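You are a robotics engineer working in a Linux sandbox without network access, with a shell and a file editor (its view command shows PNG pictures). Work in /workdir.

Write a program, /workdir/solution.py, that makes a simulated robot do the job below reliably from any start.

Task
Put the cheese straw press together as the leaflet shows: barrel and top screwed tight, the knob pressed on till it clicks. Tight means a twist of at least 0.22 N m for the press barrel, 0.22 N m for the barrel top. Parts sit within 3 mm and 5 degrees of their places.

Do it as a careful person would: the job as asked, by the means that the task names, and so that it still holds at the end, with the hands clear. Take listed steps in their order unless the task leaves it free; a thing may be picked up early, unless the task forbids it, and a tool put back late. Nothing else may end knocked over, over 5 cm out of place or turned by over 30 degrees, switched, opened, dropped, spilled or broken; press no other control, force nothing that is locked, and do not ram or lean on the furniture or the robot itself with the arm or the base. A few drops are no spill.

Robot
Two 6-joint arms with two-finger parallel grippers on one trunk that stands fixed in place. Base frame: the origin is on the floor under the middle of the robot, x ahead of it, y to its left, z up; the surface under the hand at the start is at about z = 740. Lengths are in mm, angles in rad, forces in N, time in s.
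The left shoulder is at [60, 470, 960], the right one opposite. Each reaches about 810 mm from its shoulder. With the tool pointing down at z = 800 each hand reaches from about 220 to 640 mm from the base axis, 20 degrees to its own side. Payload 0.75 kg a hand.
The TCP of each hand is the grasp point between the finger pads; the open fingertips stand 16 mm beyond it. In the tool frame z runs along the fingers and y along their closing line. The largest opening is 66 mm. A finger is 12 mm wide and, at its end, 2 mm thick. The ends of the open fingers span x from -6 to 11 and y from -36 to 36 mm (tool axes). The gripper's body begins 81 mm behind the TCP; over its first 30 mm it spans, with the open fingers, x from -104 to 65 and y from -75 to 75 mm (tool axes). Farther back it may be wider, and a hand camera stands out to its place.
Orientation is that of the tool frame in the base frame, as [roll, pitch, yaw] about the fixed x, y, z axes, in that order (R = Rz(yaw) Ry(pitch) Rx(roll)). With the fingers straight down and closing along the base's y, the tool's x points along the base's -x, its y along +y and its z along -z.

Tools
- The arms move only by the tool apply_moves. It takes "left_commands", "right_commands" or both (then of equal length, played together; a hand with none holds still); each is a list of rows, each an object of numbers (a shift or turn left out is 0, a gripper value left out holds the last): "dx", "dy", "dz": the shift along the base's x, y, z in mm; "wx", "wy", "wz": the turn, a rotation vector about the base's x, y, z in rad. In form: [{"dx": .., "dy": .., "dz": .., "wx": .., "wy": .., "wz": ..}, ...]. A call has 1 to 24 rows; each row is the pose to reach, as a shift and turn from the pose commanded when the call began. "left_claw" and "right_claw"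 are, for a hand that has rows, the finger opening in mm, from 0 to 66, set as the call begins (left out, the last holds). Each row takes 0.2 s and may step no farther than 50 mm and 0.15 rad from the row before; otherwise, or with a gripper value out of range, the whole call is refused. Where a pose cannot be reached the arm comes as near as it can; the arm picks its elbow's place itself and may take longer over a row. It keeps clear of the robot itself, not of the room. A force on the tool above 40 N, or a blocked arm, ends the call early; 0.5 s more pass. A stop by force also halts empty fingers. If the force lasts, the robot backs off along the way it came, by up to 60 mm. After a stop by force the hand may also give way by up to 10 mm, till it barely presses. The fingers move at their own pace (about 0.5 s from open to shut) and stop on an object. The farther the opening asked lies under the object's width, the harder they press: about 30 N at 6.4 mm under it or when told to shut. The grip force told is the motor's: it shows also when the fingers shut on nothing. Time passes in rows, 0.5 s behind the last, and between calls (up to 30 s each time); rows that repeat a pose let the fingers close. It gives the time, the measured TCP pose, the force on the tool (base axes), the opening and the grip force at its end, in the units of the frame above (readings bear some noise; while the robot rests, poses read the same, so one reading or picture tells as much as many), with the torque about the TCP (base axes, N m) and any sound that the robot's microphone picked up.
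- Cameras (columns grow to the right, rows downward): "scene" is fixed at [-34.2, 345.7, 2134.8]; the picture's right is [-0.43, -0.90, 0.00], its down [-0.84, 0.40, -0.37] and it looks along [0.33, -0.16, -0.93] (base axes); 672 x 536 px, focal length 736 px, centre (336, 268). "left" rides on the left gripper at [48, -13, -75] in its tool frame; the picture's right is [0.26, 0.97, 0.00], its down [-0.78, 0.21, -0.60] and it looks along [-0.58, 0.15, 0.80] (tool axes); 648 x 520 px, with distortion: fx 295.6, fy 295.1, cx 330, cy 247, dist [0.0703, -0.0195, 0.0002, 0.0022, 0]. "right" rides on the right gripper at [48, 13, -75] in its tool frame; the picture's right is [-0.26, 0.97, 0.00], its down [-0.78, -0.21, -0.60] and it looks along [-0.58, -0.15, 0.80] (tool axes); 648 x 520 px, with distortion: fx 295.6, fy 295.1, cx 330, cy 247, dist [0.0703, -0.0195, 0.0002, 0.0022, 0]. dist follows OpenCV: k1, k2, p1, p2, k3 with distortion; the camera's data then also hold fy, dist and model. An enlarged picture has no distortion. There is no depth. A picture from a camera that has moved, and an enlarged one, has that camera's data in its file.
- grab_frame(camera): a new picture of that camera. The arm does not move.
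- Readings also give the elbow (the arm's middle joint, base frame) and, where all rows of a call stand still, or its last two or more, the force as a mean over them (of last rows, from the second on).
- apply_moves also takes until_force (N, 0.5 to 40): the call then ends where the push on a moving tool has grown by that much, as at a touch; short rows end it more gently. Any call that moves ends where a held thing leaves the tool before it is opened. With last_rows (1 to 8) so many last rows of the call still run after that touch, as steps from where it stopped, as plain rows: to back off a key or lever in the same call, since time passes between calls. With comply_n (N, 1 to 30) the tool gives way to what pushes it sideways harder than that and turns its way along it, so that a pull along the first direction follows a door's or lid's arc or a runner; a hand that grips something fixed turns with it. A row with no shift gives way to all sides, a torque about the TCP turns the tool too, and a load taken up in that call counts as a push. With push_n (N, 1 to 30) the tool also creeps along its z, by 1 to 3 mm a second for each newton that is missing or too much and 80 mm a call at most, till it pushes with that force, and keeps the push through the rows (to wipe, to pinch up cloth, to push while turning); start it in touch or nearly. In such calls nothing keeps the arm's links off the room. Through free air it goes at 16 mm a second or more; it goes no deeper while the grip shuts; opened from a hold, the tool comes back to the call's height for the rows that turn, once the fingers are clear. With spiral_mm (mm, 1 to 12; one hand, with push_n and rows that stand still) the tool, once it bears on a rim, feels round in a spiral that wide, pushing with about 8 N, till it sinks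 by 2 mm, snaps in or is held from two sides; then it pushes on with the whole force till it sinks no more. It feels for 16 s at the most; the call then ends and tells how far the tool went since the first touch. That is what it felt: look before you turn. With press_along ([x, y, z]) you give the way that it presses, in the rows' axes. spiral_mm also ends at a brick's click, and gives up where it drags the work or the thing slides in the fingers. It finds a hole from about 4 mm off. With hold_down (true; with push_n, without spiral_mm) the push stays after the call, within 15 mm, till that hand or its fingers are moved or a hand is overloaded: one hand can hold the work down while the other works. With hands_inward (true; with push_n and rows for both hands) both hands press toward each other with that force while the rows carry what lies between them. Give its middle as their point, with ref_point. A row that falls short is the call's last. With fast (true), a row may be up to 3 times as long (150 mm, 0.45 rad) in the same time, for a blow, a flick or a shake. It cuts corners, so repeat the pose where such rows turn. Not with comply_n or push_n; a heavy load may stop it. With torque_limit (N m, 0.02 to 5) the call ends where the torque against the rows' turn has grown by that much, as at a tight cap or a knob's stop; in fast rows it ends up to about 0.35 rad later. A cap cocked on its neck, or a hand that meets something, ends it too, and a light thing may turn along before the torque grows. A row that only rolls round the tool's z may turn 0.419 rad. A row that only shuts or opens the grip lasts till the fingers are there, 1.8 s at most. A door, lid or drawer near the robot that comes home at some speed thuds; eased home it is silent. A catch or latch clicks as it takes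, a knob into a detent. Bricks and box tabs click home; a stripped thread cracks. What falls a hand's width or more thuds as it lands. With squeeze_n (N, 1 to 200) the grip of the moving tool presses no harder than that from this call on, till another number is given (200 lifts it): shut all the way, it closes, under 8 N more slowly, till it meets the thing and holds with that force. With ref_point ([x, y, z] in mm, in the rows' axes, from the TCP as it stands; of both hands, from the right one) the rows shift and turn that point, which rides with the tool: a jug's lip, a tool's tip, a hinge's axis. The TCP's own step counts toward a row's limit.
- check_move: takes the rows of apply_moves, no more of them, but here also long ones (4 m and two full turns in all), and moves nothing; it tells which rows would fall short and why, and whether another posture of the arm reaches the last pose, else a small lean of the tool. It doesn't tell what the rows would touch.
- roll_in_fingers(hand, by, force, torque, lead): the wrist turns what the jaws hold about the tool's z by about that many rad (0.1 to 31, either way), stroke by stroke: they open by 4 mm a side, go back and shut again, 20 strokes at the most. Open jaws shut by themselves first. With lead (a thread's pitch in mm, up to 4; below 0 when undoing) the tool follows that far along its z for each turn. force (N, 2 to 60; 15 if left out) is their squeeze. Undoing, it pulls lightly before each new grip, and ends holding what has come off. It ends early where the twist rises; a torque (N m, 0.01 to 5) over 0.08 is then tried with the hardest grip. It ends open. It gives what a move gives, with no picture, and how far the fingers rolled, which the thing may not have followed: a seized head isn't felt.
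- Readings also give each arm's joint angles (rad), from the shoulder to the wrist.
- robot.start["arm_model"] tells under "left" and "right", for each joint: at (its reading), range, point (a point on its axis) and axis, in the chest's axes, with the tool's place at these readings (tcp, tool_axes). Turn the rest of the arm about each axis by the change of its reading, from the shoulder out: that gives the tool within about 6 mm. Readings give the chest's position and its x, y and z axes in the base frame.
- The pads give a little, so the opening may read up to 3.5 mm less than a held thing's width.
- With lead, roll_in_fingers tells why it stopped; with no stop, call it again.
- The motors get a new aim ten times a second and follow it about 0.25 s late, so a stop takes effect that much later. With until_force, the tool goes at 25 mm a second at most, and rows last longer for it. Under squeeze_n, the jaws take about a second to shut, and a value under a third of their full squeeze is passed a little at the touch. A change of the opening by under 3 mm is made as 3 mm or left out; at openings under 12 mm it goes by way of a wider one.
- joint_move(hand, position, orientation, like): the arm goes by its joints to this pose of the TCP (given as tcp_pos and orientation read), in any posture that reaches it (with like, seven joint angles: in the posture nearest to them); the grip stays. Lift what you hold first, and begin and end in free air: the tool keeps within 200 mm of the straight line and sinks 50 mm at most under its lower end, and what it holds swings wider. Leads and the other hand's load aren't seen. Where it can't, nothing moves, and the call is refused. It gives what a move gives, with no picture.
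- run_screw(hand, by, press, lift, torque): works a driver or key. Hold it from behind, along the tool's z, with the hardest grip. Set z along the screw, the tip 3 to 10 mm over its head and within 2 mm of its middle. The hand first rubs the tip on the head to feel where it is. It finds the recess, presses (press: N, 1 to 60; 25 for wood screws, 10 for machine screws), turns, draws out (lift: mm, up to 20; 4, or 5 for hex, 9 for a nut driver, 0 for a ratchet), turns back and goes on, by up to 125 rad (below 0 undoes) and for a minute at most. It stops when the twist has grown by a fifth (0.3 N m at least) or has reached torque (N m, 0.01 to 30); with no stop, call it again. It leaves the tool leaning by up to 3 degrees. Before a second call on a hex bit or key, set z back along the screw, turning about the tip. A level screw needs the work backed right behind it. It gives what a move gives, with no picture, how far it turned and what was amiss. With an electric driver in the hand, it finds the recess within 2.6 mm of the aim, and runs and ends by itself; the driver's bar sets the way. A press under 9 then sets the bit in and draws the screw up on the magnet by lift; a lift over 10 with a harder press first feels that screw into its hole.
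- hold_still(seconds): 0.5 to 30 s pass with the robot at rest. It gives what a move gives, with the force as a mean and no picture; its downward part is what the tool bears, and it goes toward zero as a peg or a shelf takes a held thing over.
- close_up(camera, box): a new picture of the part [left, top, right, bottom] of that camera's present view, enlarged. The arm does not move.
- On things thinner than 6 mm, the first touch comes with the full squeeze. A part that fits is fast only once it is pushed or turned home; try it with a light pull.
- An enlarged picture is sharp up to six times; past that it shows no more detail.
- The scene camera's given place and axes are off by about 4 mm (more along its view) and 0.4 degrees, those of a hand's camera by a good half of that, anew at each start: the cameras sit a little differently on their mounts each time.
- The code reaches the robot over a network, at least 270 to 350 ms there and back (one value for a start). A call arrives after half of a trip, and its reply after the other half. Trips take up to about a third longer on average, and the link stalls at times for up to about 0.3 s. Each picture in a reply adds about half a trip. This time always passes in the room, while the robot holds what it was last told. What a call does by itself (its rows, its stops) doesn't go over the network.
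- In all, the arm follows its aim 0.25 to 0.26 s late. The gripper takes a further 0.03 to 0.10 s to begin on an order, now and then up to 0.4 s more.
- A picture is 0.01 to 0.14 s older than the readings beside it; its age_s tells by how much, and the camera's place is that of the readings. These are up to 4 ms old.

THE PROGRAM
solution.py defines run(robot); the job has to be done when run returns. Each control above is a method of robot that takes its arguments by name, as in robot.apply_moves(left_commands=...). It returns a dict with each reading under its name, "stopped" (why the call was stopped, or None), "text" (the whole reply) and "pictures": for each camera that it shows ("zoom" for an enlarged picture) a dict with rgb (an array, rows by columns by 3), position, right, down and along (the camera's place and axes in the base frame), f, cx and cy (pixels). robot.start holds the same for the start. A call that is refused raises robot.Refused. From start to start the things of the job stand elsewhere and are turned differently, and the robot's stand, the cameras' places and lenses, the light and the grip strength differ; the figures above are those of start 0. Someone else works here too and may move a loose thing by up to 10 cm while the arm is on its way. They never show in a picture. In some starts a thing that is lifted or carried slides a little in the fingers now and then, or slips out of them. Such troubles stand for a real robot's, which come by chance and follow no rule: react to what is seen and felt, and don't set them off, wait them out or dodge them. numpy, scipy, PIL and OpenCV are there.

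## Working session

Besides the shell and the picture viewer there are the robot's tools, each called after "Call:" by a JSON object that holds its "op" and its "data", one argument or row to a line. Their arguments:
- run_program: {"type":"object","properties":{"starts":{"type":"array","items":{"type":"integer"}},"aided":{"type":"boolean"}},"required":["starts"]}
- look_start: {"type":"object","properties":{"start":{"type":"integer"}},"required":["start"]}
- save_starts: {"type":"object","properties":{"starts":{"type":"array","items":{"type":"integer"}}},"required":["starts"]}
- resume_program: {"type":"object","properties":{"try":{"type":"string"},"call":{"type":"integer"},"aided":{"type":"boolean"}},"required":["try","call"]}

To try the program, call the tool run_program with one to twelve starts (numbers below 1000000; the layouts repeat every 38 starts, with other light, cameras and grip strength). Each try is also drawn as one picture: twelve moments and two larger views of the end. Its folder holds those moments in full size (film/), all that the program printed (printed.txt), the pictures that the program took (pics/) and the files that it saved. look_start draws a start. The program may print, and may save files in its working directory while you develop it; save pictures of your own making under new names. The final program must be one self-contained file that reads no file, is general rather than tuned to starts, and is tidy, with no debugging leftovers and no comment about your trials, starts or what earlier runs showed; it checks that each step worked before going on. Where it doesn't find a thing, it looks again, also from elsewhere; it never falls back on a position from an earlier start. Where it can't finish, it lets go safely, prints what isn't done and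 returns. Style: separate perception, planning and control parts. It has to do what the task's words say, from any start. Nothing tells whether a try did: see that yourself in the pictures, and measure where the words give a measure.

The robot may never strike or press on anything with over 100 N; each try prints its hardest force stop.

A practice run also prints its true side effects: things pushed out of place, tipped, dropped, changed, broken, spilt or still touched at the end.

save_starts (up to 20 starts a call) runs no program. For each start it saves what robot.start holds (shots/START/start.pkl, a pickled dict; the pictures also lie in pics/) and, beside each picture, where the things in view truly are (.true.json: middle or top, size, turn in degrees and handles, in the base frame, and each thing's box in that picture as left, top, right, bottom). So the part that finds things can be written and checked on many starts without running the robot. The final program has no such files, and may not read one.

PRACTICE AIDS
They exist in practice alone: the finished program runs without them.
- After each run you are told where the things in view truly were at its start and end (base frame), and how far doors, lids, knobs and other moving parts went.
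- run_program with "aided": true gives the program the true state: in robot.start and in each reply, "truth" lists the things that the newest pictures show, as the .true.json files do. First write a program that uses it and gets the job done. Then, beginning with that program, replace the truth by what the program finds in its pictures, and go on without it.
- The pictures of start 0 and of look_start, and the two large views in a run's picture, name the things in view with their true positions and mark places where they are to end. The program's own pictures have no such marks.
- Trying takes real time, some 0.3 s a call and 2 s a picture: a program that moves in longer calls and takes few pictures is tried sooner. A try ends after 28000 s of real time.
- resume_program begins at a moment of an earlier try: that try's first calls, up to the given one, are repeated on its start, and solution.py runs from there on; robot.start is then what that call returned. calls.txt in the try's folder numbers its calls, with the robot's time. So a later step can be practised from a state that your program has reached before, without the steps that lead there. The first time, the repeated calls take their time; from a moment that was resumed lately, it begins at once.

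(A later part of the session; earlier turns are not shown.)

View /workdir/pics/leaf.png

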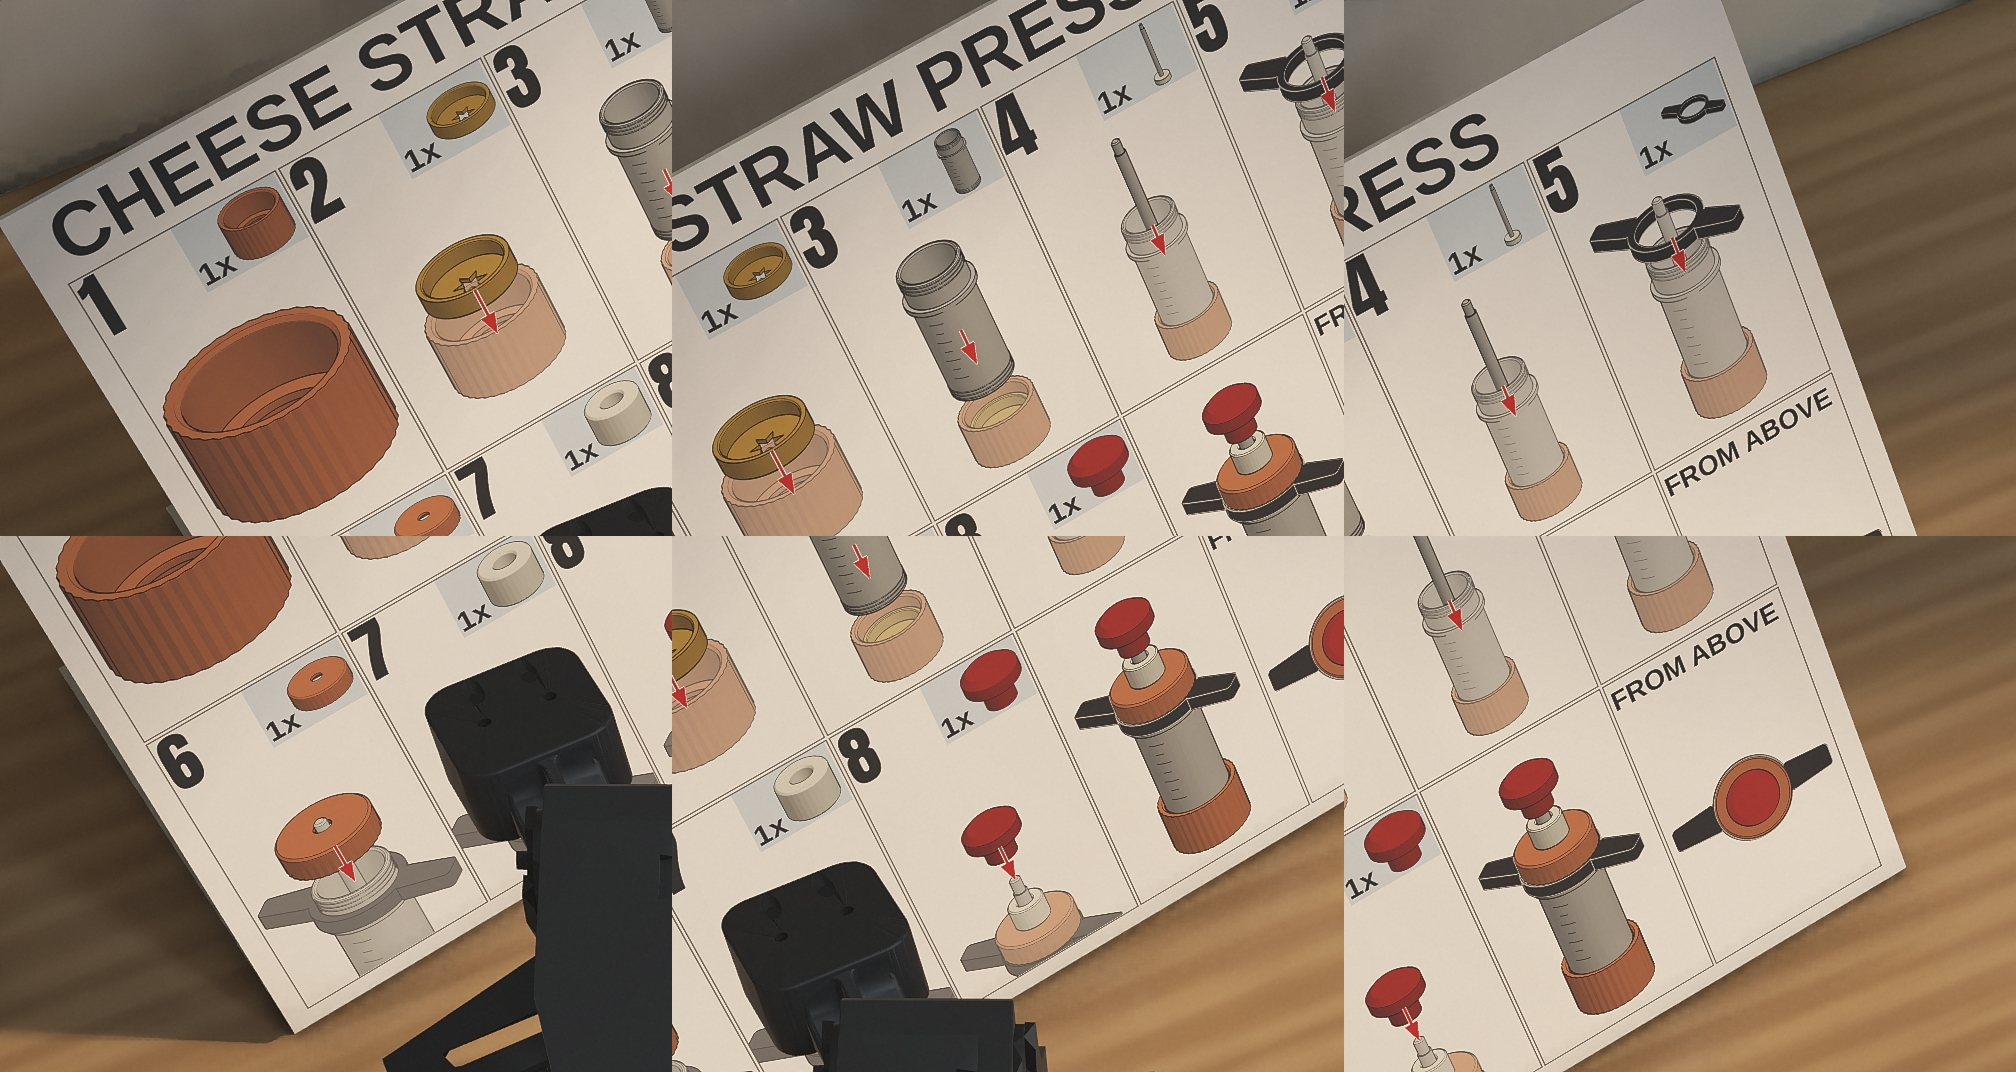

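```bash
cd /workdir; python3 -c "
from PIL import Image
import json,pickle
for k in range(2):
    W=Image.new('RGB',(672*3,536*3))
    for i in range(9):
        W.paste(Image.open(f'shots/{k*9+i+1}/pics/000_scene.png'),((i%3)*672,(i//3)*536))
    W.save(f'pics/scenes{k}.png')
for s in range(20):
    t=json.load(open(f'shots/{s}/pics/000_scene.true.json'))['things']
    st=pickle.load(open(f'shots/{s}/start.pkl','rb'))
    print(s, st['left_tcp_pos'], st['right_tcp_pos'], st['chest position'], st['chest axes'], st['pictures']['scene']['position'], st['pictures']['scene']['f'], st['pictures']['left']['f'], st['arm_model']['left']['point'][1])
    for x in t: print('   ',x['name'],x['centre'],x['size'],x['yaw'],x['tilt'],x['foot_top_z'])
"
```

```text
0 [449.4, 319.2, 1006.7] [345.9, -73.7, 962.8] [0.1, 0.1, 959.9] [[1.0, 0.0, 0.0], [0.0, 1.0, 0.0], [0.0, 0.0, 1.0]] [ -34.2  345.7 2134.8] 736.3 295.6 [60.0, 470.0, 0.0]
    press foot ring [461.0, 154.0, 758.0] [59.0, 59.0, 36.0] -87.0 0 [740.0, 776.0]
    star die [545.0, 423.0, 756.0] [48.0, 48.0, 12.0] -83.0 0 [750.0, 762.0]
    plunger [382.0, -104.0, 832.0] [40.0, 40.0, 164.0] -62.0 0 [750.0, 914.0]
    finger yoke [393.0, 593.0, 755.0] [124.0, 60.0, 10.0] 165.0 0 [750.0, 760.0]
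    stop collar [383.0, 134.0, 749.0] [26.0, 25.0, 18.0] -165.0 0 [740.0, 758.0]
    press barrel [573.0, 252.0, 795.0] [55.0, 55.0, 110.0] -56.0 0 [740.0, 850.0]
    barrel top [392.0, 252.0, 748.0] [58.0, 58.0, 17.0] 139.0 0 [740.0, 757.0]
    palm knob [569.0, -10.0, 765.0] [40.0, 40.0, 30.0] -165.0 0 [750.0, 780.0]
    maple board [450.0, -100.0, 745.0] [250.0, 300.0, 10.0] -92.0 0 [740.0, 750.0]
    maple board [459.0, 514.0, 745.0] [250.0, 300.0, 10.0] -74.0 0 [740.0, 750.0]
    leaflet [800.0, 235.0, 873.0] [420.0, 193.0, 265.0] -81.0 0 [740.0, 1005.0]
1 [342.9, 90.2, 1045.5] [361.5, -208.9, 993.4] [0.2, -0.1, 960.1] [[1.0, 0.0, 0.0], [0.0, 1.0, 0.0], [0.0, 0.0, 1.0]] [  48.6 -360.7 1664.4] 498.5 295.6 [60.0, 470.0, 0.0]
    press foot ring [491.0, 119.0, 758.0] [59.0, 59.0, 36.0] -80.0 0 [740.0, 776.0]
    star die [445.0, 43.0, 746.0] [48.0, 48.0, 12.0] -83.0 0 [740.0, 752.0]
    plunger [619.0, -193.0, 822.0] [40.0, 40.0, 164.0] -167.0 0 [740.0, 904.0]
    finger yoke [334.0, 137.0, 745.0] [124.0, 60.0, 10.0] -160.0 0 [740.0, 750.0]
    stop collar [306.0, -229.0, 759.0] [26.0, 25.0, 18.0] -71.0 0 [750.0, 768.0]
    press barrel [570.0, 495.0, 805.0] [55.0, 55.0, 110.0] 132.0 0 [750.0, 860.0]
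    barrel top [370.0, -117.0, 758.0] [58.0, 58.0, 17.0] 59.0 0 [750.0, 767.0]
    palm knob [586.0, 48.0, 755.0] [40.0, 40.0, 30.0] 43.0 0 [740.0, 770.0]
    maple board [441.0, -162.0, 745.0] [250.0, 300.0, 10.0] -85.0 0 [740.0, 750.0]
2 [313.2, 166.0, 1072.9] [333.4, -118.7, 1018.7] [0.0, -0.0, 960.0] [[1.0, 0.0, 0.0], [0.0, 1.0, 0.0], [0.0, 0.0, 1.0]] [ 539.  -668.2 1435.2] 529.1 295.6 [60.0, 470.0, 0.0]
    press foot ring [534.0, 206.0, 758.0] [59.0, 59.0, 36.0] -104.0 0 [740.0, 776.0]
    star die [377.0, 172.0, 746.0] [48.0, 48.0, 12.0] -8.0 0 [740.0, 752.0]
    plunger [541.0, -223.0, 832.0] [40.0, 40.0, 164.0] -149.0 0 [750.0, 914.0]
    finger yoke [376.0, 312.0, 745.0] [124.0, 60.0, 10.0] 147.0 0 [740.0, 750.0]
    stop collar [311.0, -107.0, 759.0] [26.0, 25.0, 18.0] 122.0 0 [750.0, 768.0]
    press barrel [609.0, 396.0, 805.0] [55.0, 55.0, 110.0] 44.0 0 [750.0, 860.0]
    barrel top [593.0, 94.0, 748.0] [58.0, 58.0, 17.0] 69.0 0 [740.0, 757.0]
    palm knob [369.0, 18.0, 765.0] [40.0, 40.0, 30.0] -80.0 0 [750.0, 780.0]
    maple board [458.0, -104.0, 745.0] [250.0, 300.0, 10.0] -93.0 0 [740.0, 750.0]
3 [349.3, 231.4, 1090.3] [345.0, -79.1, 998.4] [0.1, -0.0, 959.9] [[1.0, 0.0, 0.0], [0.0, 1.0, 0.0], [0.0, 0.0, 1.0]] [ -603.3 -1381.9  2058.2] 736.3 295.6 [60.0, 470.0, 0.0]
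    press foot ring [410.0, 214.0, 758.0] [59.0, 59.0, 36.0] -87.0 0 [740.0, 776.0]
    star die [452.0, 340.0, 746.0] [48.0, 48.0, 12.0] -46.0 0 [740.0, 752.0]
    plunger [516.0, -204.0, 832.0] [40.0, 40.0, 164.0] -146.0 0 [750.0, 914.0]
    finger yoke [316.0, 519.0, 755.0] [124.0, 60.0, 10.0] 105.0 0 [750.0, 760.0]
    stop collar [471.0, 72.0, 749.0] [26.0, 25.0, 18.0] -86.0 0 [740.0, 758.0]
    press barrel [487.0, 549.0, 805.0] [55.0, 55.0, 110.0] 168.0 0 [750.0, 860.0]
    barrel top [291.0, 23.0, 757.0] [58.0, 58.0, 17.0] 165.0 18 [738.0, 775.0]
    palm knob [452.0, -215.0, 765.0] [40.0, 40.0, 30.0] -9.0 0 [750.0, 780.0]
    maple board [404.0, -112.0, 745.0] [250.0, 300.0, 10.0] -92.0 0 [740.0, 750.0]
4 [354.3, 221.9, 1037.5] [325.7, -137.8, 1002.8] [-0.2, 0.0, 960.1] [[1.0, 0.0, 0.0], [0.0, 1.0, 0.0], [0.0, 0.0, 1.0]] [-173.1 -473.7 1475.7] 718.2 295.6 [60.0, 470.0, 0.0]
    press foot ring [413.0, 281.0, 758.0] [59.0, 59.0, 36.0] -96.0 0 [740.0, 776.0]
    star die [487.0, 584.0, 756.0] [48.0, 48.0, 12.0] 141.0 0 [750.0, 762.0]
    plunger [372.0, -275.0, 753.0] [40.0, 40.0, 164.0] 161.0 96 [716.0, 789.0]
    finger yoke [523.0, 299.0, 745.0] [124.0, 60.0, 10.0] 59.0 0 [740.0, 750.0]
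    stop collar [476.0, -163.0, 759.0] [26.0, 25.0, 18.0] -10.0 0 [750.0, 768.0]
    press barrel [297.0, 514.0, 805.0] [55.0, 55.0, 110.0] -170.0 0 [750.0, 860.0]
    barrel top [315.0, -28.0, 758.0] [58.0, 58.0, 17.0] 50.0 0 [750.0, 767.0]
    palm knob [506.0, 31.0, 765.0] [40.0, 40.0, 30.0] 88.0 0 [750.0, 780.0]
    maple board [382.0, -25.0, 745.0] [250.0, 300.0, 10.0] -101.0 0 [740.0, 750.0]
    leaflet [744.0, 226.0, 873.0] [420.0, 193.0, 265.0] -94.0 0 [740.0, 1005.0]
    maple board [432.0, 548.0, 745.0] [250.0, 300.0, 10.0] -86.0 0 [740.0, 750.0]
5 [316.5, 159.4, 1041.8] [337.3, -106.7, 991.7] [0.0, 0.0, 960.2] [[1.0, 0.0, 0.0], [0.0, 1.0, 0.0], [0.0, 0.0, 1.0]] [-165.4 -762.2 2137.8] 736.3 295.6 [60.0, 470.0, 0.0]
    press foot ring [390.0, 113.0, 758.0] [59.0, 59.0, 36.0] -111.0 0 [740.0, 776.0]
    star die [514.0, 196.0, 746.0] [48.0, 48.0, 12.0] 17.0 0 [740.0, 752.0]
    plunger [346.0, -58.0, 832.0] [40.0, 40.0, 164.0] -40.0 0 [750.0, 914.0]
    finger yoke [464.0, 507.0, 755.0] [124.0, 60.0, 10.0] -135.0 0 [750.0, 760.0]
    stop collar [497.0, -130.0, 759.0] [26.0, 25.0, 18.0] 141.0 0 [750.0, 768.0]
    press barrel [363.0, 323.0, 805.0] [55.0, 55.0, 110.0] -86.0 0 [750.0, 860.0]
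    barrel top [291.0, 104.0, 748.0] [58.0, 58.0, 17.0] -63.0 0 [740.0, 757.0]
    palm knob [441.0, 62.0, 755.0] [40.0, 40.0, 30.0] -91.0 180 [740.0, 770.0]
    maple board [388.0, -138.0, 745.0] [250.0, 300.0, 10.0] -97.0 0 [740.0, 750.0]
    maple board [387.0, 444.0, 745.0] [250.0, 300.0, 10.0] -85.0 0 [740.0, 750.0]
    leaflet [708.0, 160.0, 873.0] [420.0, 193.0, 265.0] -84.0 0 [740.0, 1005.0]
6 [337.9, 247.3, 1065.8] [353.7, -2.2, 981.1] [-0.0, -0.0, 960.1] [[1.0, 0.0, 0.0], [0.0, 1.0, 0.0], [0.0, 0.0, 1.0]] [ 213.1  412.8 1809.9] 545.0 295.6 [60.0, 470.0, 0.0]
    press foot ring [496.0, 293.0, 758.0] [59.0, 59.0, 36.0] -104.0 0 [740.0, 776.0]
    star die [440.0, 498.0, 756.0] [48.0, 48.0, 12.0] 133.0 0 [750.0, 762.0]
    plunger [490.0, 191.0, 822.0] [40.0, 40.0, 164.0] -107.0 0 [740.0, 904.0]
    finger yoke [321.0, 659.0, 755.0] [124.0, 60.0, 10.0] 7.0 0 [750.0, 760.0]
    stop collar [534.0, 86.0, 759.0] [26.0, 25.0, 18.0] 91.0 0 [750.0, 768.0]
    press barrel [328.0, 396.0, 795.0] [55.0, 55.0, 110.0] -73.0 0 [740.0, 850.0]
    barrel top [532.0, -36.0, 758.0] [58.0, 58.0, 17.0] 45.0 0 [750.0, 767.0]
    palm knob [385.0, 224.0, 755.0] [40.0, 40.0, 30.0] -39.0 0 [740.0, 770.0]
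    maple board [437.0, -9.0, 745.0] [250.0, 300.0, 10.0] -90.0 0 [740.0, 750.0]
7 [333.5, 118.3, 1000.9] [322.7, -145.9, 1057.3] [0.0, -0.2, 960.0] [[1.0, 0.0, 0.0], [0.0, 1.0, 0.0], [0.0, 0.0, 1.0]] [  49.2  637.4 1743.3] 503.9 295.6 [60.0, 470.0, 0.0]
    press foot ring [513.0, 159.0, 758.0] [59.0, 59.0, 36.0] -95.0 0 [740.0, 776.0]
    star die [440.0, 332.0, 746.0] [48.0, 48.0, 12.0] 9.0 0 [740.0, 752.0]
    plunger [616.0, -89.0, 832.0] [40.0, 40.0, 164.0] 97.0 0 [750.0, 914.0]
    finger yoke [541.0, 462.0, 755.0] [124.0, 60.0, 10.0] 19.0 0 [750.0, 760.0]
    stop collar [338.0, -143.0, 759.0] [26.0, 25.0, 18.0] 7.0 0 [750.0, 768.0]
    press barrel [426.0, 637.0, 805.0] [55.0, 55.0, 110.0] 30.0 0 [750.0, 860.0]
    barrel top [615.0, -236.0, 756.0] [58.0, 58.0, 17.0] -51.0 15 [738.0, 773.0]
    palm knob [660.0, 59.0, 755.0] [40.0, 40.0, 30.0] -64.0 0 [740.0, 770.0]
    maple board [478.0, -113.0, 745.0] [250.0, 300.0, 10.0] -88.0 0 [740.0, 750.0]
8 [351.3, 227.9, 1046.5] [345.9, -73.0, 962.8] [-0.0, -0.0, 960.0] [[1.0, 0.0, 0.0], [0.0, 1.0, 0.0], [0.0, 0.0, 1.0]] [ 178.7   31.  1778. ] 627.6 295.6 [60.0, 470.0, 0.0]
    press foot ring [446.0, 182.0, 758.0] [59.0, 59.0, 36.0] -113.0 0 [740.0, 776.0]
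    star die [311.0, 80.0, 746.0] [48.0, 48.0, 12.0] -104.0 0 [740.0, 752.0]
    plunger [416.0, 105.0, 772.0] [40.0, 40.0, 164.0] -6.0 81 [732.0, 813.0]
    finger yoke [523.0, 488.0, 755.0] [124.0, 60.0, 10.0] -139.0 0 [750.0, 760.0]
    stop collar [531.0, 113.0, 749.0] [26.0, 25.0, 18.0] -157.0 0 [740.0, 758.0]
    press barrel [324.0, 397.0, 805.0] [55.0, 55.0, 110.0] -34.0 0 [750.0, 860.0]
    barrel top [553.0, -32.0, 754.0] [58.0, 58.0, 17.0] 77.0 12 [740.0, 769.0]
    palm knob [332.0, -225.0, 765.0] [40.0, 40.0, 30.0] 53.0 0 [750.0, 780.0]
    maple board [415.0, -141.0, 745.0] [250.0, 300.0, 10.0] -107.0 0 [740.0, 750.0]
    maple board [437.0, 417.0, 745.0] [250.0, 300.0, 10.0] -104.0 0 [740.0, 750.0]
9 [322.8, 145.5, 1002.0] [270.6, -101.9, 1073.8] [-0.0, 0.1, 960.0] [[1.0, 0.0, 0.0], [0.0, 1.0, 0.0], [0.0, 0.0, 1.0]] [-234.4 -382.  1429.4] 677.8 295.6 [60.0, 470.0, 0.0]
    press foot ring [476.0, 105.0, 758.0] [59.0, 59.0, 36.0] -84.0 0 [740.0, 776.0]
    star die [589.0, 375.0, 756.0] [48.0, 48.0, 12.0] -62.0 0 [750.0, 762.0]
    plunger [558.0, 92.0, 822.0] [40.0, 40.0, 164.0] -70.0 0 [740.0, 904.0]
    finger yoke [435.0, 609.0, 753.0] [124.0, 60.0, 10.0] 144.0 10 [737.0, 769.0]
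    stop collar [394.0, 61.0, 749.0] [26.0, 25.0, 18.0] 72.0 0 [740.0, 758.0]
    press barrel [331.0, 253.0, 795.0] [55.0, 55.0, 110.0] 42.0 0 [740.0, 850.0]
    barrel top [316.0, -240.0, 758.0] [58.0, 58.0, 17.0] 149.0 0 [750.0, 767.0]
    palm knob [491.0, -265.0, 765.0] [40.0, 40.0, 30.0] -30.0 0 [750.0, 780.0]
    maple board [452.0, -148.0, 745.0] [250.0, 300.0, 10.0] -99.0 0 [740.0, 750.0]
    maple board [454.0, 474.0, 745.0] [250.0, 300.0, 10.0] -84.0 0 [740.0, 750.0]
10 [305.6, 179.1, 1077.4] [268.6, -109.5, 1072.3] [-0.1, -0.0, 960.0] [[1.0, 0.0, 0.0], [0.0, 1.0, 0.0], [0.0, 0.0, 1.0]] [ 220.6 -733.  1811.6] 736.3 295.6 [60.0, 470.0, 0.0]
    press foot ring [475.0, 160.0, 758.0] [59.0, 59.0, 36.0] -104.0 0 [740.0, 776.0]
    star die [604.0, 199.0, 746.0] [48.0, 48.0, 12.0] -48.0 0 [740.0, 752.0]
    plunger [701.0, -83.0, 753.0] [40.0, 40.0, 164.0] -110.0 96 [721.0, 784.0]
    finger yoke [471.0, 621.0, 754.0] [124.0, 60.0, 10.0] -76.0 9 [739.0, 770.0]
    stop collar [327.0, 121.0, 749.0] [26.0, 25.0, 18.0] 138.0 0 [740.0, 758.0]
    press barrel [597.0, 564.0, 805.0] [55.0, 55.0, 110.0] -107.0 0 [750.0, 860.0]
    barrel top [485.0, -208.0, 758.0] [58.0, 58.0, 17.0] -151.0 0 [750.0, 767.0]
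    palm knob [530.0, -124.0, 765.0] [40.0, 40.0, 30.0] -123.0 0 [750.0, 780.0]
    maple board [431.0, -87.0, 745.0] [250.0, 300.0, 10.0] -97.0 0 [740.0, 750.0]
11 [282.3, 66.7, 1077.9] [315.4, -161.4, 1079.6] [-0.0, 0.1, 959.9] [[1.0, 0.0, 0.0], [0.0, 1.0, 0.0], [0.0, 0.0, 1.0]] [ 320.2 -779.9 1393.4] 578.0 295.6 [60.0, 470.0, 0.0]
    press foot ring [496.0, 71.0, 758.0] [59.0, 59.0, 36.0] -120.0 0 [740.0, 776.0]
    star die [406.0, 197.0, 751.0] [48.0, 48.0, 12.0] -127.0 13 [737.0, 765.0]
    plunger [714.0, -249.0, 753.0] [40.0, 40.0, 164.0] 85.0 96 [721.0, 784.0]
    finger yoke [338.0, 302.0, 755.0] [124.0, 60.0, 10.0] -31.0 0 [750.0, 760.0]
    stop collar [347.0, -129.0, 759.0] [26.0, 25.0, 18.0] 137.0 0 [750.0, 768.0]
    press barrel [642.0, 350.0, 766.0] [55.0, 55.0, 110.0] -92.0 88 [725.0, 807.0]
    barrel top [431.0, -46.0, 755.0] [58.0, 58.0, 17.0] 12.0 14 [738.0, 772.0]
    palm knob [416.0, -321.0, 755.0] [40.0, 40.0, 30.0] 165.0 0 [740.0, 770.0]
    maple board [447.0, -187.0, 745.0] [250.0, 300.0, 10.0] -96.0 0 [740.0, 750.0]
12 [354.8, 220.4, 1036.4] [337.7, -106.3, 1012.2] [-0.0, 0.1, 960.0] [[1.0, 0.0004, 0.0], [-0.0004, 1.0, 0.0], [0.0, 0.0, 1.0]] [ 284.3 -587.7 1371.8] 667.6 295.6 [60.0, 470.0, 0.0]
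    press foot ring [435.0, 97.0, 758.0] [59.0, 59.0, 36.0] -90.0 0 [740.0, 776.0]
    star die [531.0, 338.0, 756.0] [48.0, 48.0, 12.0] -107.0 0 [750.0, 762.0]
    plunger [457.0, 3.0, 822.0] [40.0, 40.0, 164.0] -17.0 0 [740.0, 904.0]
    finger yoke [471.0, 184.0, 745.0] [124.0, 60.0, 10.0] 5.0 0 [740.0, 750.0]
    stop collar [417.0, -145.0, 759.0] [26.0, 25.0, 18.0] 160.0 0 [750.0, 768.0]
    press barrel [321.0, 434.0, 805.0] [55.0, 55.0, 110.0] 111.0 0 [750.0, 860.0]
    barrel top [551.0, 84.0, 748.0] [58.0, 58.0, 17.0] -176.0 0 [740.0, 757.0]
    palm knob [502.0, -205.0, 765.0] [40.0, 40.0, 30.0] -37.0 0 [750.0, 780.0]
    maple board [415.0, -209.0, 745.0] [250.0, 300.0, 10.0] -80.0 0 [740.0, 750.0]
    maple board [397.0, 419.0, 745.0] [250.0, 300.0, 10.0] -89.0 0 [740.0, 750.0]
13 [343.4, 239.0, 1033.3] [349.3, -57.7, 1028.0] [-0.1, 0.1, 960.1] [[1.0, 0.0004, 0.0], [-0.0004, 1.0, 0.0], [0.0, 0.0, 1.0]] [-280.8 -327.1 1455.4] 615.6 295.6 [60.0, 470.0, 0.0]
    press foot ring [435.0, 250.0, 758.0] [59.0, 59.0, 36.0] -93.0 0 [740.0, 776.0]
    star die [331.0, 196.0, 746.0] [48.0, 48.0, 12.0] -75.0 0 [740.0, 752.0]
    plunger [391.0, -289.0, 753.0] [40.0, 40.0, 164.0] 136.0 96 [721.0, 784.0]
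    finger yoke [462.0, 660.0, 755.0] [124.0, 60.0, 10.0] -177.0 0 [750.0, 760.0]
    stop collar [443.0, 83.0, 749.0] [26.0, 25.0, 18.0] -126.0 0 [740.0, 758.0]
    press barrel [340.0, 338.0, 795.0] [55.0, 55.0, 110.0] 149.0 0 [740.0, 850.0]
    barrel top [548.0, 267.0, 748.0] [58.0, 58.0, 17.0] 43.0 0 [740.0, 757.0]
    palm knob [417.0, 144.0, 755.0] [40.0, 40.0, 30.0] -34.0 0 [740.0, 770.0]
    maple board [439.0, -57.0, 745.0] [250.0, 300.0, 10.0] -93.0 0 [740.0, 750.0]
    maple board [410.0, 579.0, 745.0] [250.0, 300.0, 10.0] -78.0 0 [740.0, 750.0]
14 [365.4, 203.9, 1043.0] [334.5, -117.8, 1011.4] [-0.1, 0.1, 960.0] [[1.0, 0.0, 0.0], [0.0, 1.0, 0.0], [0.0, 0.0, 1.0]] [ 258.8  -63.8 1769.2] 482.0 295.6 [60.0, 470.0, 0.0]
    press foot ring [465.0, 195.0, 758.0] [59.0, 59.0, 36.0] -73.0 0 [740.0, 776.0]
    star die [504.0, 331.0, 746.0] [48.0, 48.0, 12.0] -141.0 0 [740.0, 752.0]
    plunger [421.0, 95.0, 822.0] [40.0, 40.0, 164.0] -170.0 0 [740.0, 904.0]
    finger yoke [560.0, 469.0, 755.0] [124.0, 60.0, 10.0] -156.0 0 [750.0, 760.0]
    stop collar [559.0, -91.0, 759.0] [26.0, 25.0, 18.0] 129.0 0 [750.0, 768.0]
    press barrel [359.0, 317.0, 795.0] [55.0, 55.0, 110.0] 47.0 0 [740.0, 850.0]
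    barrel top [354.0, -108.0, 758.0] [58.0, 58.0, 17.0] -45.0 0 [750.0, 767.0]
    palm knob [525.0, 60.0, 755.0] [40.0, 40.0, 30.0] 134.0 0 [740.0, 770.0]
    maple board [430.0, -110.0, 745.0] [250.0, 300.0, 10.0] -89.0 0 [740.0, 750.0]
15 [327.2, 135.9, 1051.9] [261.1, -125.8, 1086.0] [0.1, 0.1, 960.2] [[1.0, 0.0, 0.0], [0.0, 1.0, 0.0], [0.0, 0.0, 1.0]] [ 226.7 -935.5 1568.6] 736.3 295.6 [60.0, 470.0, 0.0]
    press foot ring [452.0, 58.0, 758.0] [59.0, 59.0, 36.0] -103.0 0 [740.0, 776.0]
    star die [283.0, 311.0, 756.0] [48.0, 48.0, 12.0] 4.0 0 [750.0, 762.0]
    plunger [430.0, -168.0, 832.0] [40.0, 40.0, 164.0] 124.0 0 [750.0, 914.0]
    finger yoke [393.0, 436.0, 755.0] [124.0, 60.0, 10.0] 148.0 0 [750.0, 760.0]
    stop collar [408.0, -51.0, 749.0] [26.0, 25.0, 18.0] -19.0 0 [740.0, 758.0]
    press barrel [275.0, 168.0, 766.0] [55.0, 55.0, 110.0] 169.0 88 [725.0, 806.0]
    barrel top [615.0, 113.0, 748.0] [58.0, 58.0, 17.0] 110.0 0 [740.0, 757.0]
    palm knob [609.0, -140.0, 765.0] [40.0, 40.0, 30.0] -86.0 0 [750.0, 780.0]
    maple board [426.0, 340.0, 745.0] [250.0, 300.0, 10.0] -98.0 0 [740.0, 750.0]
    maple board [483.0, -221.0, 745.0] [250.0, 300.0, 10.0] -85.0 0 [740.0, 750.0]
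16 [267.9, 111.1, 1073.8] [361.5, -210.1, 993.0] [0.0, 0.2, 960.1] [[1.0, 0.0, 0.0], [0.0, 1.0, 0.0], [0.0, 0.0, 1.0]] [  35.5 -459.4 1577.2] 719.2 295.6 [60.0, 470.0, 0.0]
    press foot ring [426.0, 109.0, 758.0] [59.0, 59.0, 36.0] -91.0 0 [740.0, 776.0]
    star die [517.0, 214.0, 746.0] [48.0, 48.0, 12.0] -31.0 0 [740.0, 752.0]
    plunger [466.0, -213.0, 832.0] [40.0, 40.0, 164.0] -64.0 0 [750.0, 914.0]
    finger yoke [395.0, 554.0, 753.0] [124.0, 60.0, 10.0] -11.0 16 [738.0, 768.0]
    stop collar [593.0, -258.0, 752.0] [26.0, 25.0, 18.0] -88.0 90 [735.0, 770.0]
    press barrel [595.0, 289.0, 766.0] [55.0, 55.0, 110.0] 87.0 88 [725.0, 806.0]
    barrel top [360.0, 32.0, 748.0] [58.0, 58.0, 17.0] 176.0 0 [740.0, 757.0]
    palm knob [307.0, -91.0, 765.0] [40.0, 40.0, 30.0] -145.0 0 [750.0, 780.0]
    maple board [420.0, -169.0, 745.0] [250.0, 300.0, 10.0] -90.0 0 [740.0, 750.0]
17 [390.8, 351.7, 1075.5] [352.8, -24.1, 962.1] [-0.1, -0.0, 960.1] [[1.0, 0.0, 0.0], [0.0, 1.0, 0.0], [0.0, 0.0, 1.0]] [-313.3 -524.4 1678.6] 736.3 295.6 [60.0, 470.0, 0.0]
    press foot ring [421.0, 280.0, 758.0] [59.0, 59.0, 36.0] -57.0 0 [740.0, 776.0]
    star die [329.0, 642.0, 756.0] [48.0, 48.0, 12.0] -86.0 0 [750.0, 762.0]
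    plunger [289.0, -54.0, 832.0] [40.0, 40.0, 164.0] -13.0 0 [750.0, 914.0]
    finger yoke [519.0, 518.0, 755.0] [124.0, 60.0, 10.0] -134.0 0 [750.0, 760.0]
    stop collar [536.0, 124.0, 754.0] [26.0, 25.0, 18.0] -114.0 35 [738.0, 770.0]
    press barrel [460.0, 739.0, 805.0] [55.0, 55.0, 110.0] -74.0 0 [750.0, 860.0]
    barrel top [531.0, 358.0, 748.0] [58.0, 58.0, 17.0] -1.0 0 [740.0, 757.0]
    palm knob [360.0, 120.0, 765.0] [40.0, 40.0, 30.0] 108.0 0 [750.0, 780.0]
    maple board [439.0, 6.0, 745.0] [250.0, 300.0, 10.0] -102.0 0 [740.0, 750.0]
    maple board [427.0, 626.0, 745.0] [250.0, 300.0, 10.0] -80.0 0 [740.0, 750.0]
    leaflet [755.0, 318.0, 873.0] [420.0, 193.0, 265.0] -86.0 0 [740.0, 1005.0]
18 [393.4, 212.6, 1011.0] [345.5, -77.3, 1026.7] [-0.0, 0.1, 960.0] [[1.0, 0.0, 0.0], [0.0, 1.0, 0.0], [0.0, 0.0, 1.0]] [ 328.4 -643.2 1381.1] 650.7 295.6 [60.0, 470.0, 0.0]
    press foot ring [441.0, 119.0, 758.0] [59.0, 59.0, 36.0] -63.0 0 [740.0, 776.0]
    star die [464.0, 335.0, 756.0] [48.0, 48.0, 12.0] 0.0 0 [750.0, 762.0]
    plunger [607.0, -55.0, 832.0] [40.0, 40.0, 164.0] -32.0 0 [750.0, 914.0]
    finger yoke [412.0, 488.0, 755.0] [124.0, 60.0, 10.0] 13.0 0 [750.0, 760.0]
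    stop collar [569.0, 78.0, 749.0] [26.0, 25.0, 18.0] -10.0 0 [740.0, 758.0]
    press barrel [598.0, 227.0, 795.0] [55.0, 55.0, 110.0] -42.0 0 [740.0, 850.0]
    barrel top [349.0, 72.0, 748.0] [58.0, 58.0, 17.0] -19.0 0 [740.0, 757.0]
    palm knob [518.0, -238.0, 765.0] [40.0, 40.0, 30.0] -122.0 0 [750.0, 780.0]
    maple board [451.0, -139.0, 745.0] [250.0, 300.0, 10.0] -96.0 0 [740.0, 750.0]
    maple board [421.0, 428.0, 745.0] [250.0, 300.0, 10.0] -90.0 0 [740.0, 750.0]
    leaflet [770.0, 162.0, 873.0] [420.0, 193.0, 265.0] -84.0 0 [740.0, 1005.0]
19 [312.1, 167.5, 1079.3] [320.5, -151.3, 1031.3] [-0.0, 0.1, 960.0] [[1.0, 0.0, 0.0], [0.0, 1.0, 0.0], [0.0, 0.0, 1.0]] [  82.5  719.3 1457.1] 736.3 295.6 [60.0, 470.0, 0.0]
    press foot ring [416.0, 160.0, 758.0] [59.0, 59.0, 36.0] -77.0 0 [740.0, 776.0]
    star die [354.0, 323.0, 746.0] [48.0, 48.0, 12.0] 108.0 0 [740.0, 752.0]
    plunger [550.0, -108.0, 832.0] [40.0, 40.0, 164.0] 76.0 0 [750.0, 914.0]
    finger yoke [479.0, 412.0, 755.0] [124.0, 60.0, 10.0] -49.0 0 [750.0, 760.0]
    stop collar [404.0, -216.0, 759.0] [26.0, 25.0, 18.0] 21.0 0 [750.0, 768.0]
    press barrel [575.0, 267.0, 795.0] [55.0, 55.0, 110.0] 109.0 0 [740.0, 850.0]
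    barrel top [307.0, 117.0, 748.0] [58.0, 58.0, 17.0] -118.0 0 [740.0, 757.0]
    palm knob [341.0, -153.0, 765.0] [40.0, 40.0, 30.0] -19.0 0 [750.0, 780.0]
    maple board [438.0, -99.0, 745.0] [250.0, 300.0, 10.0] -92.0 0 [740.0, 750.0]
```

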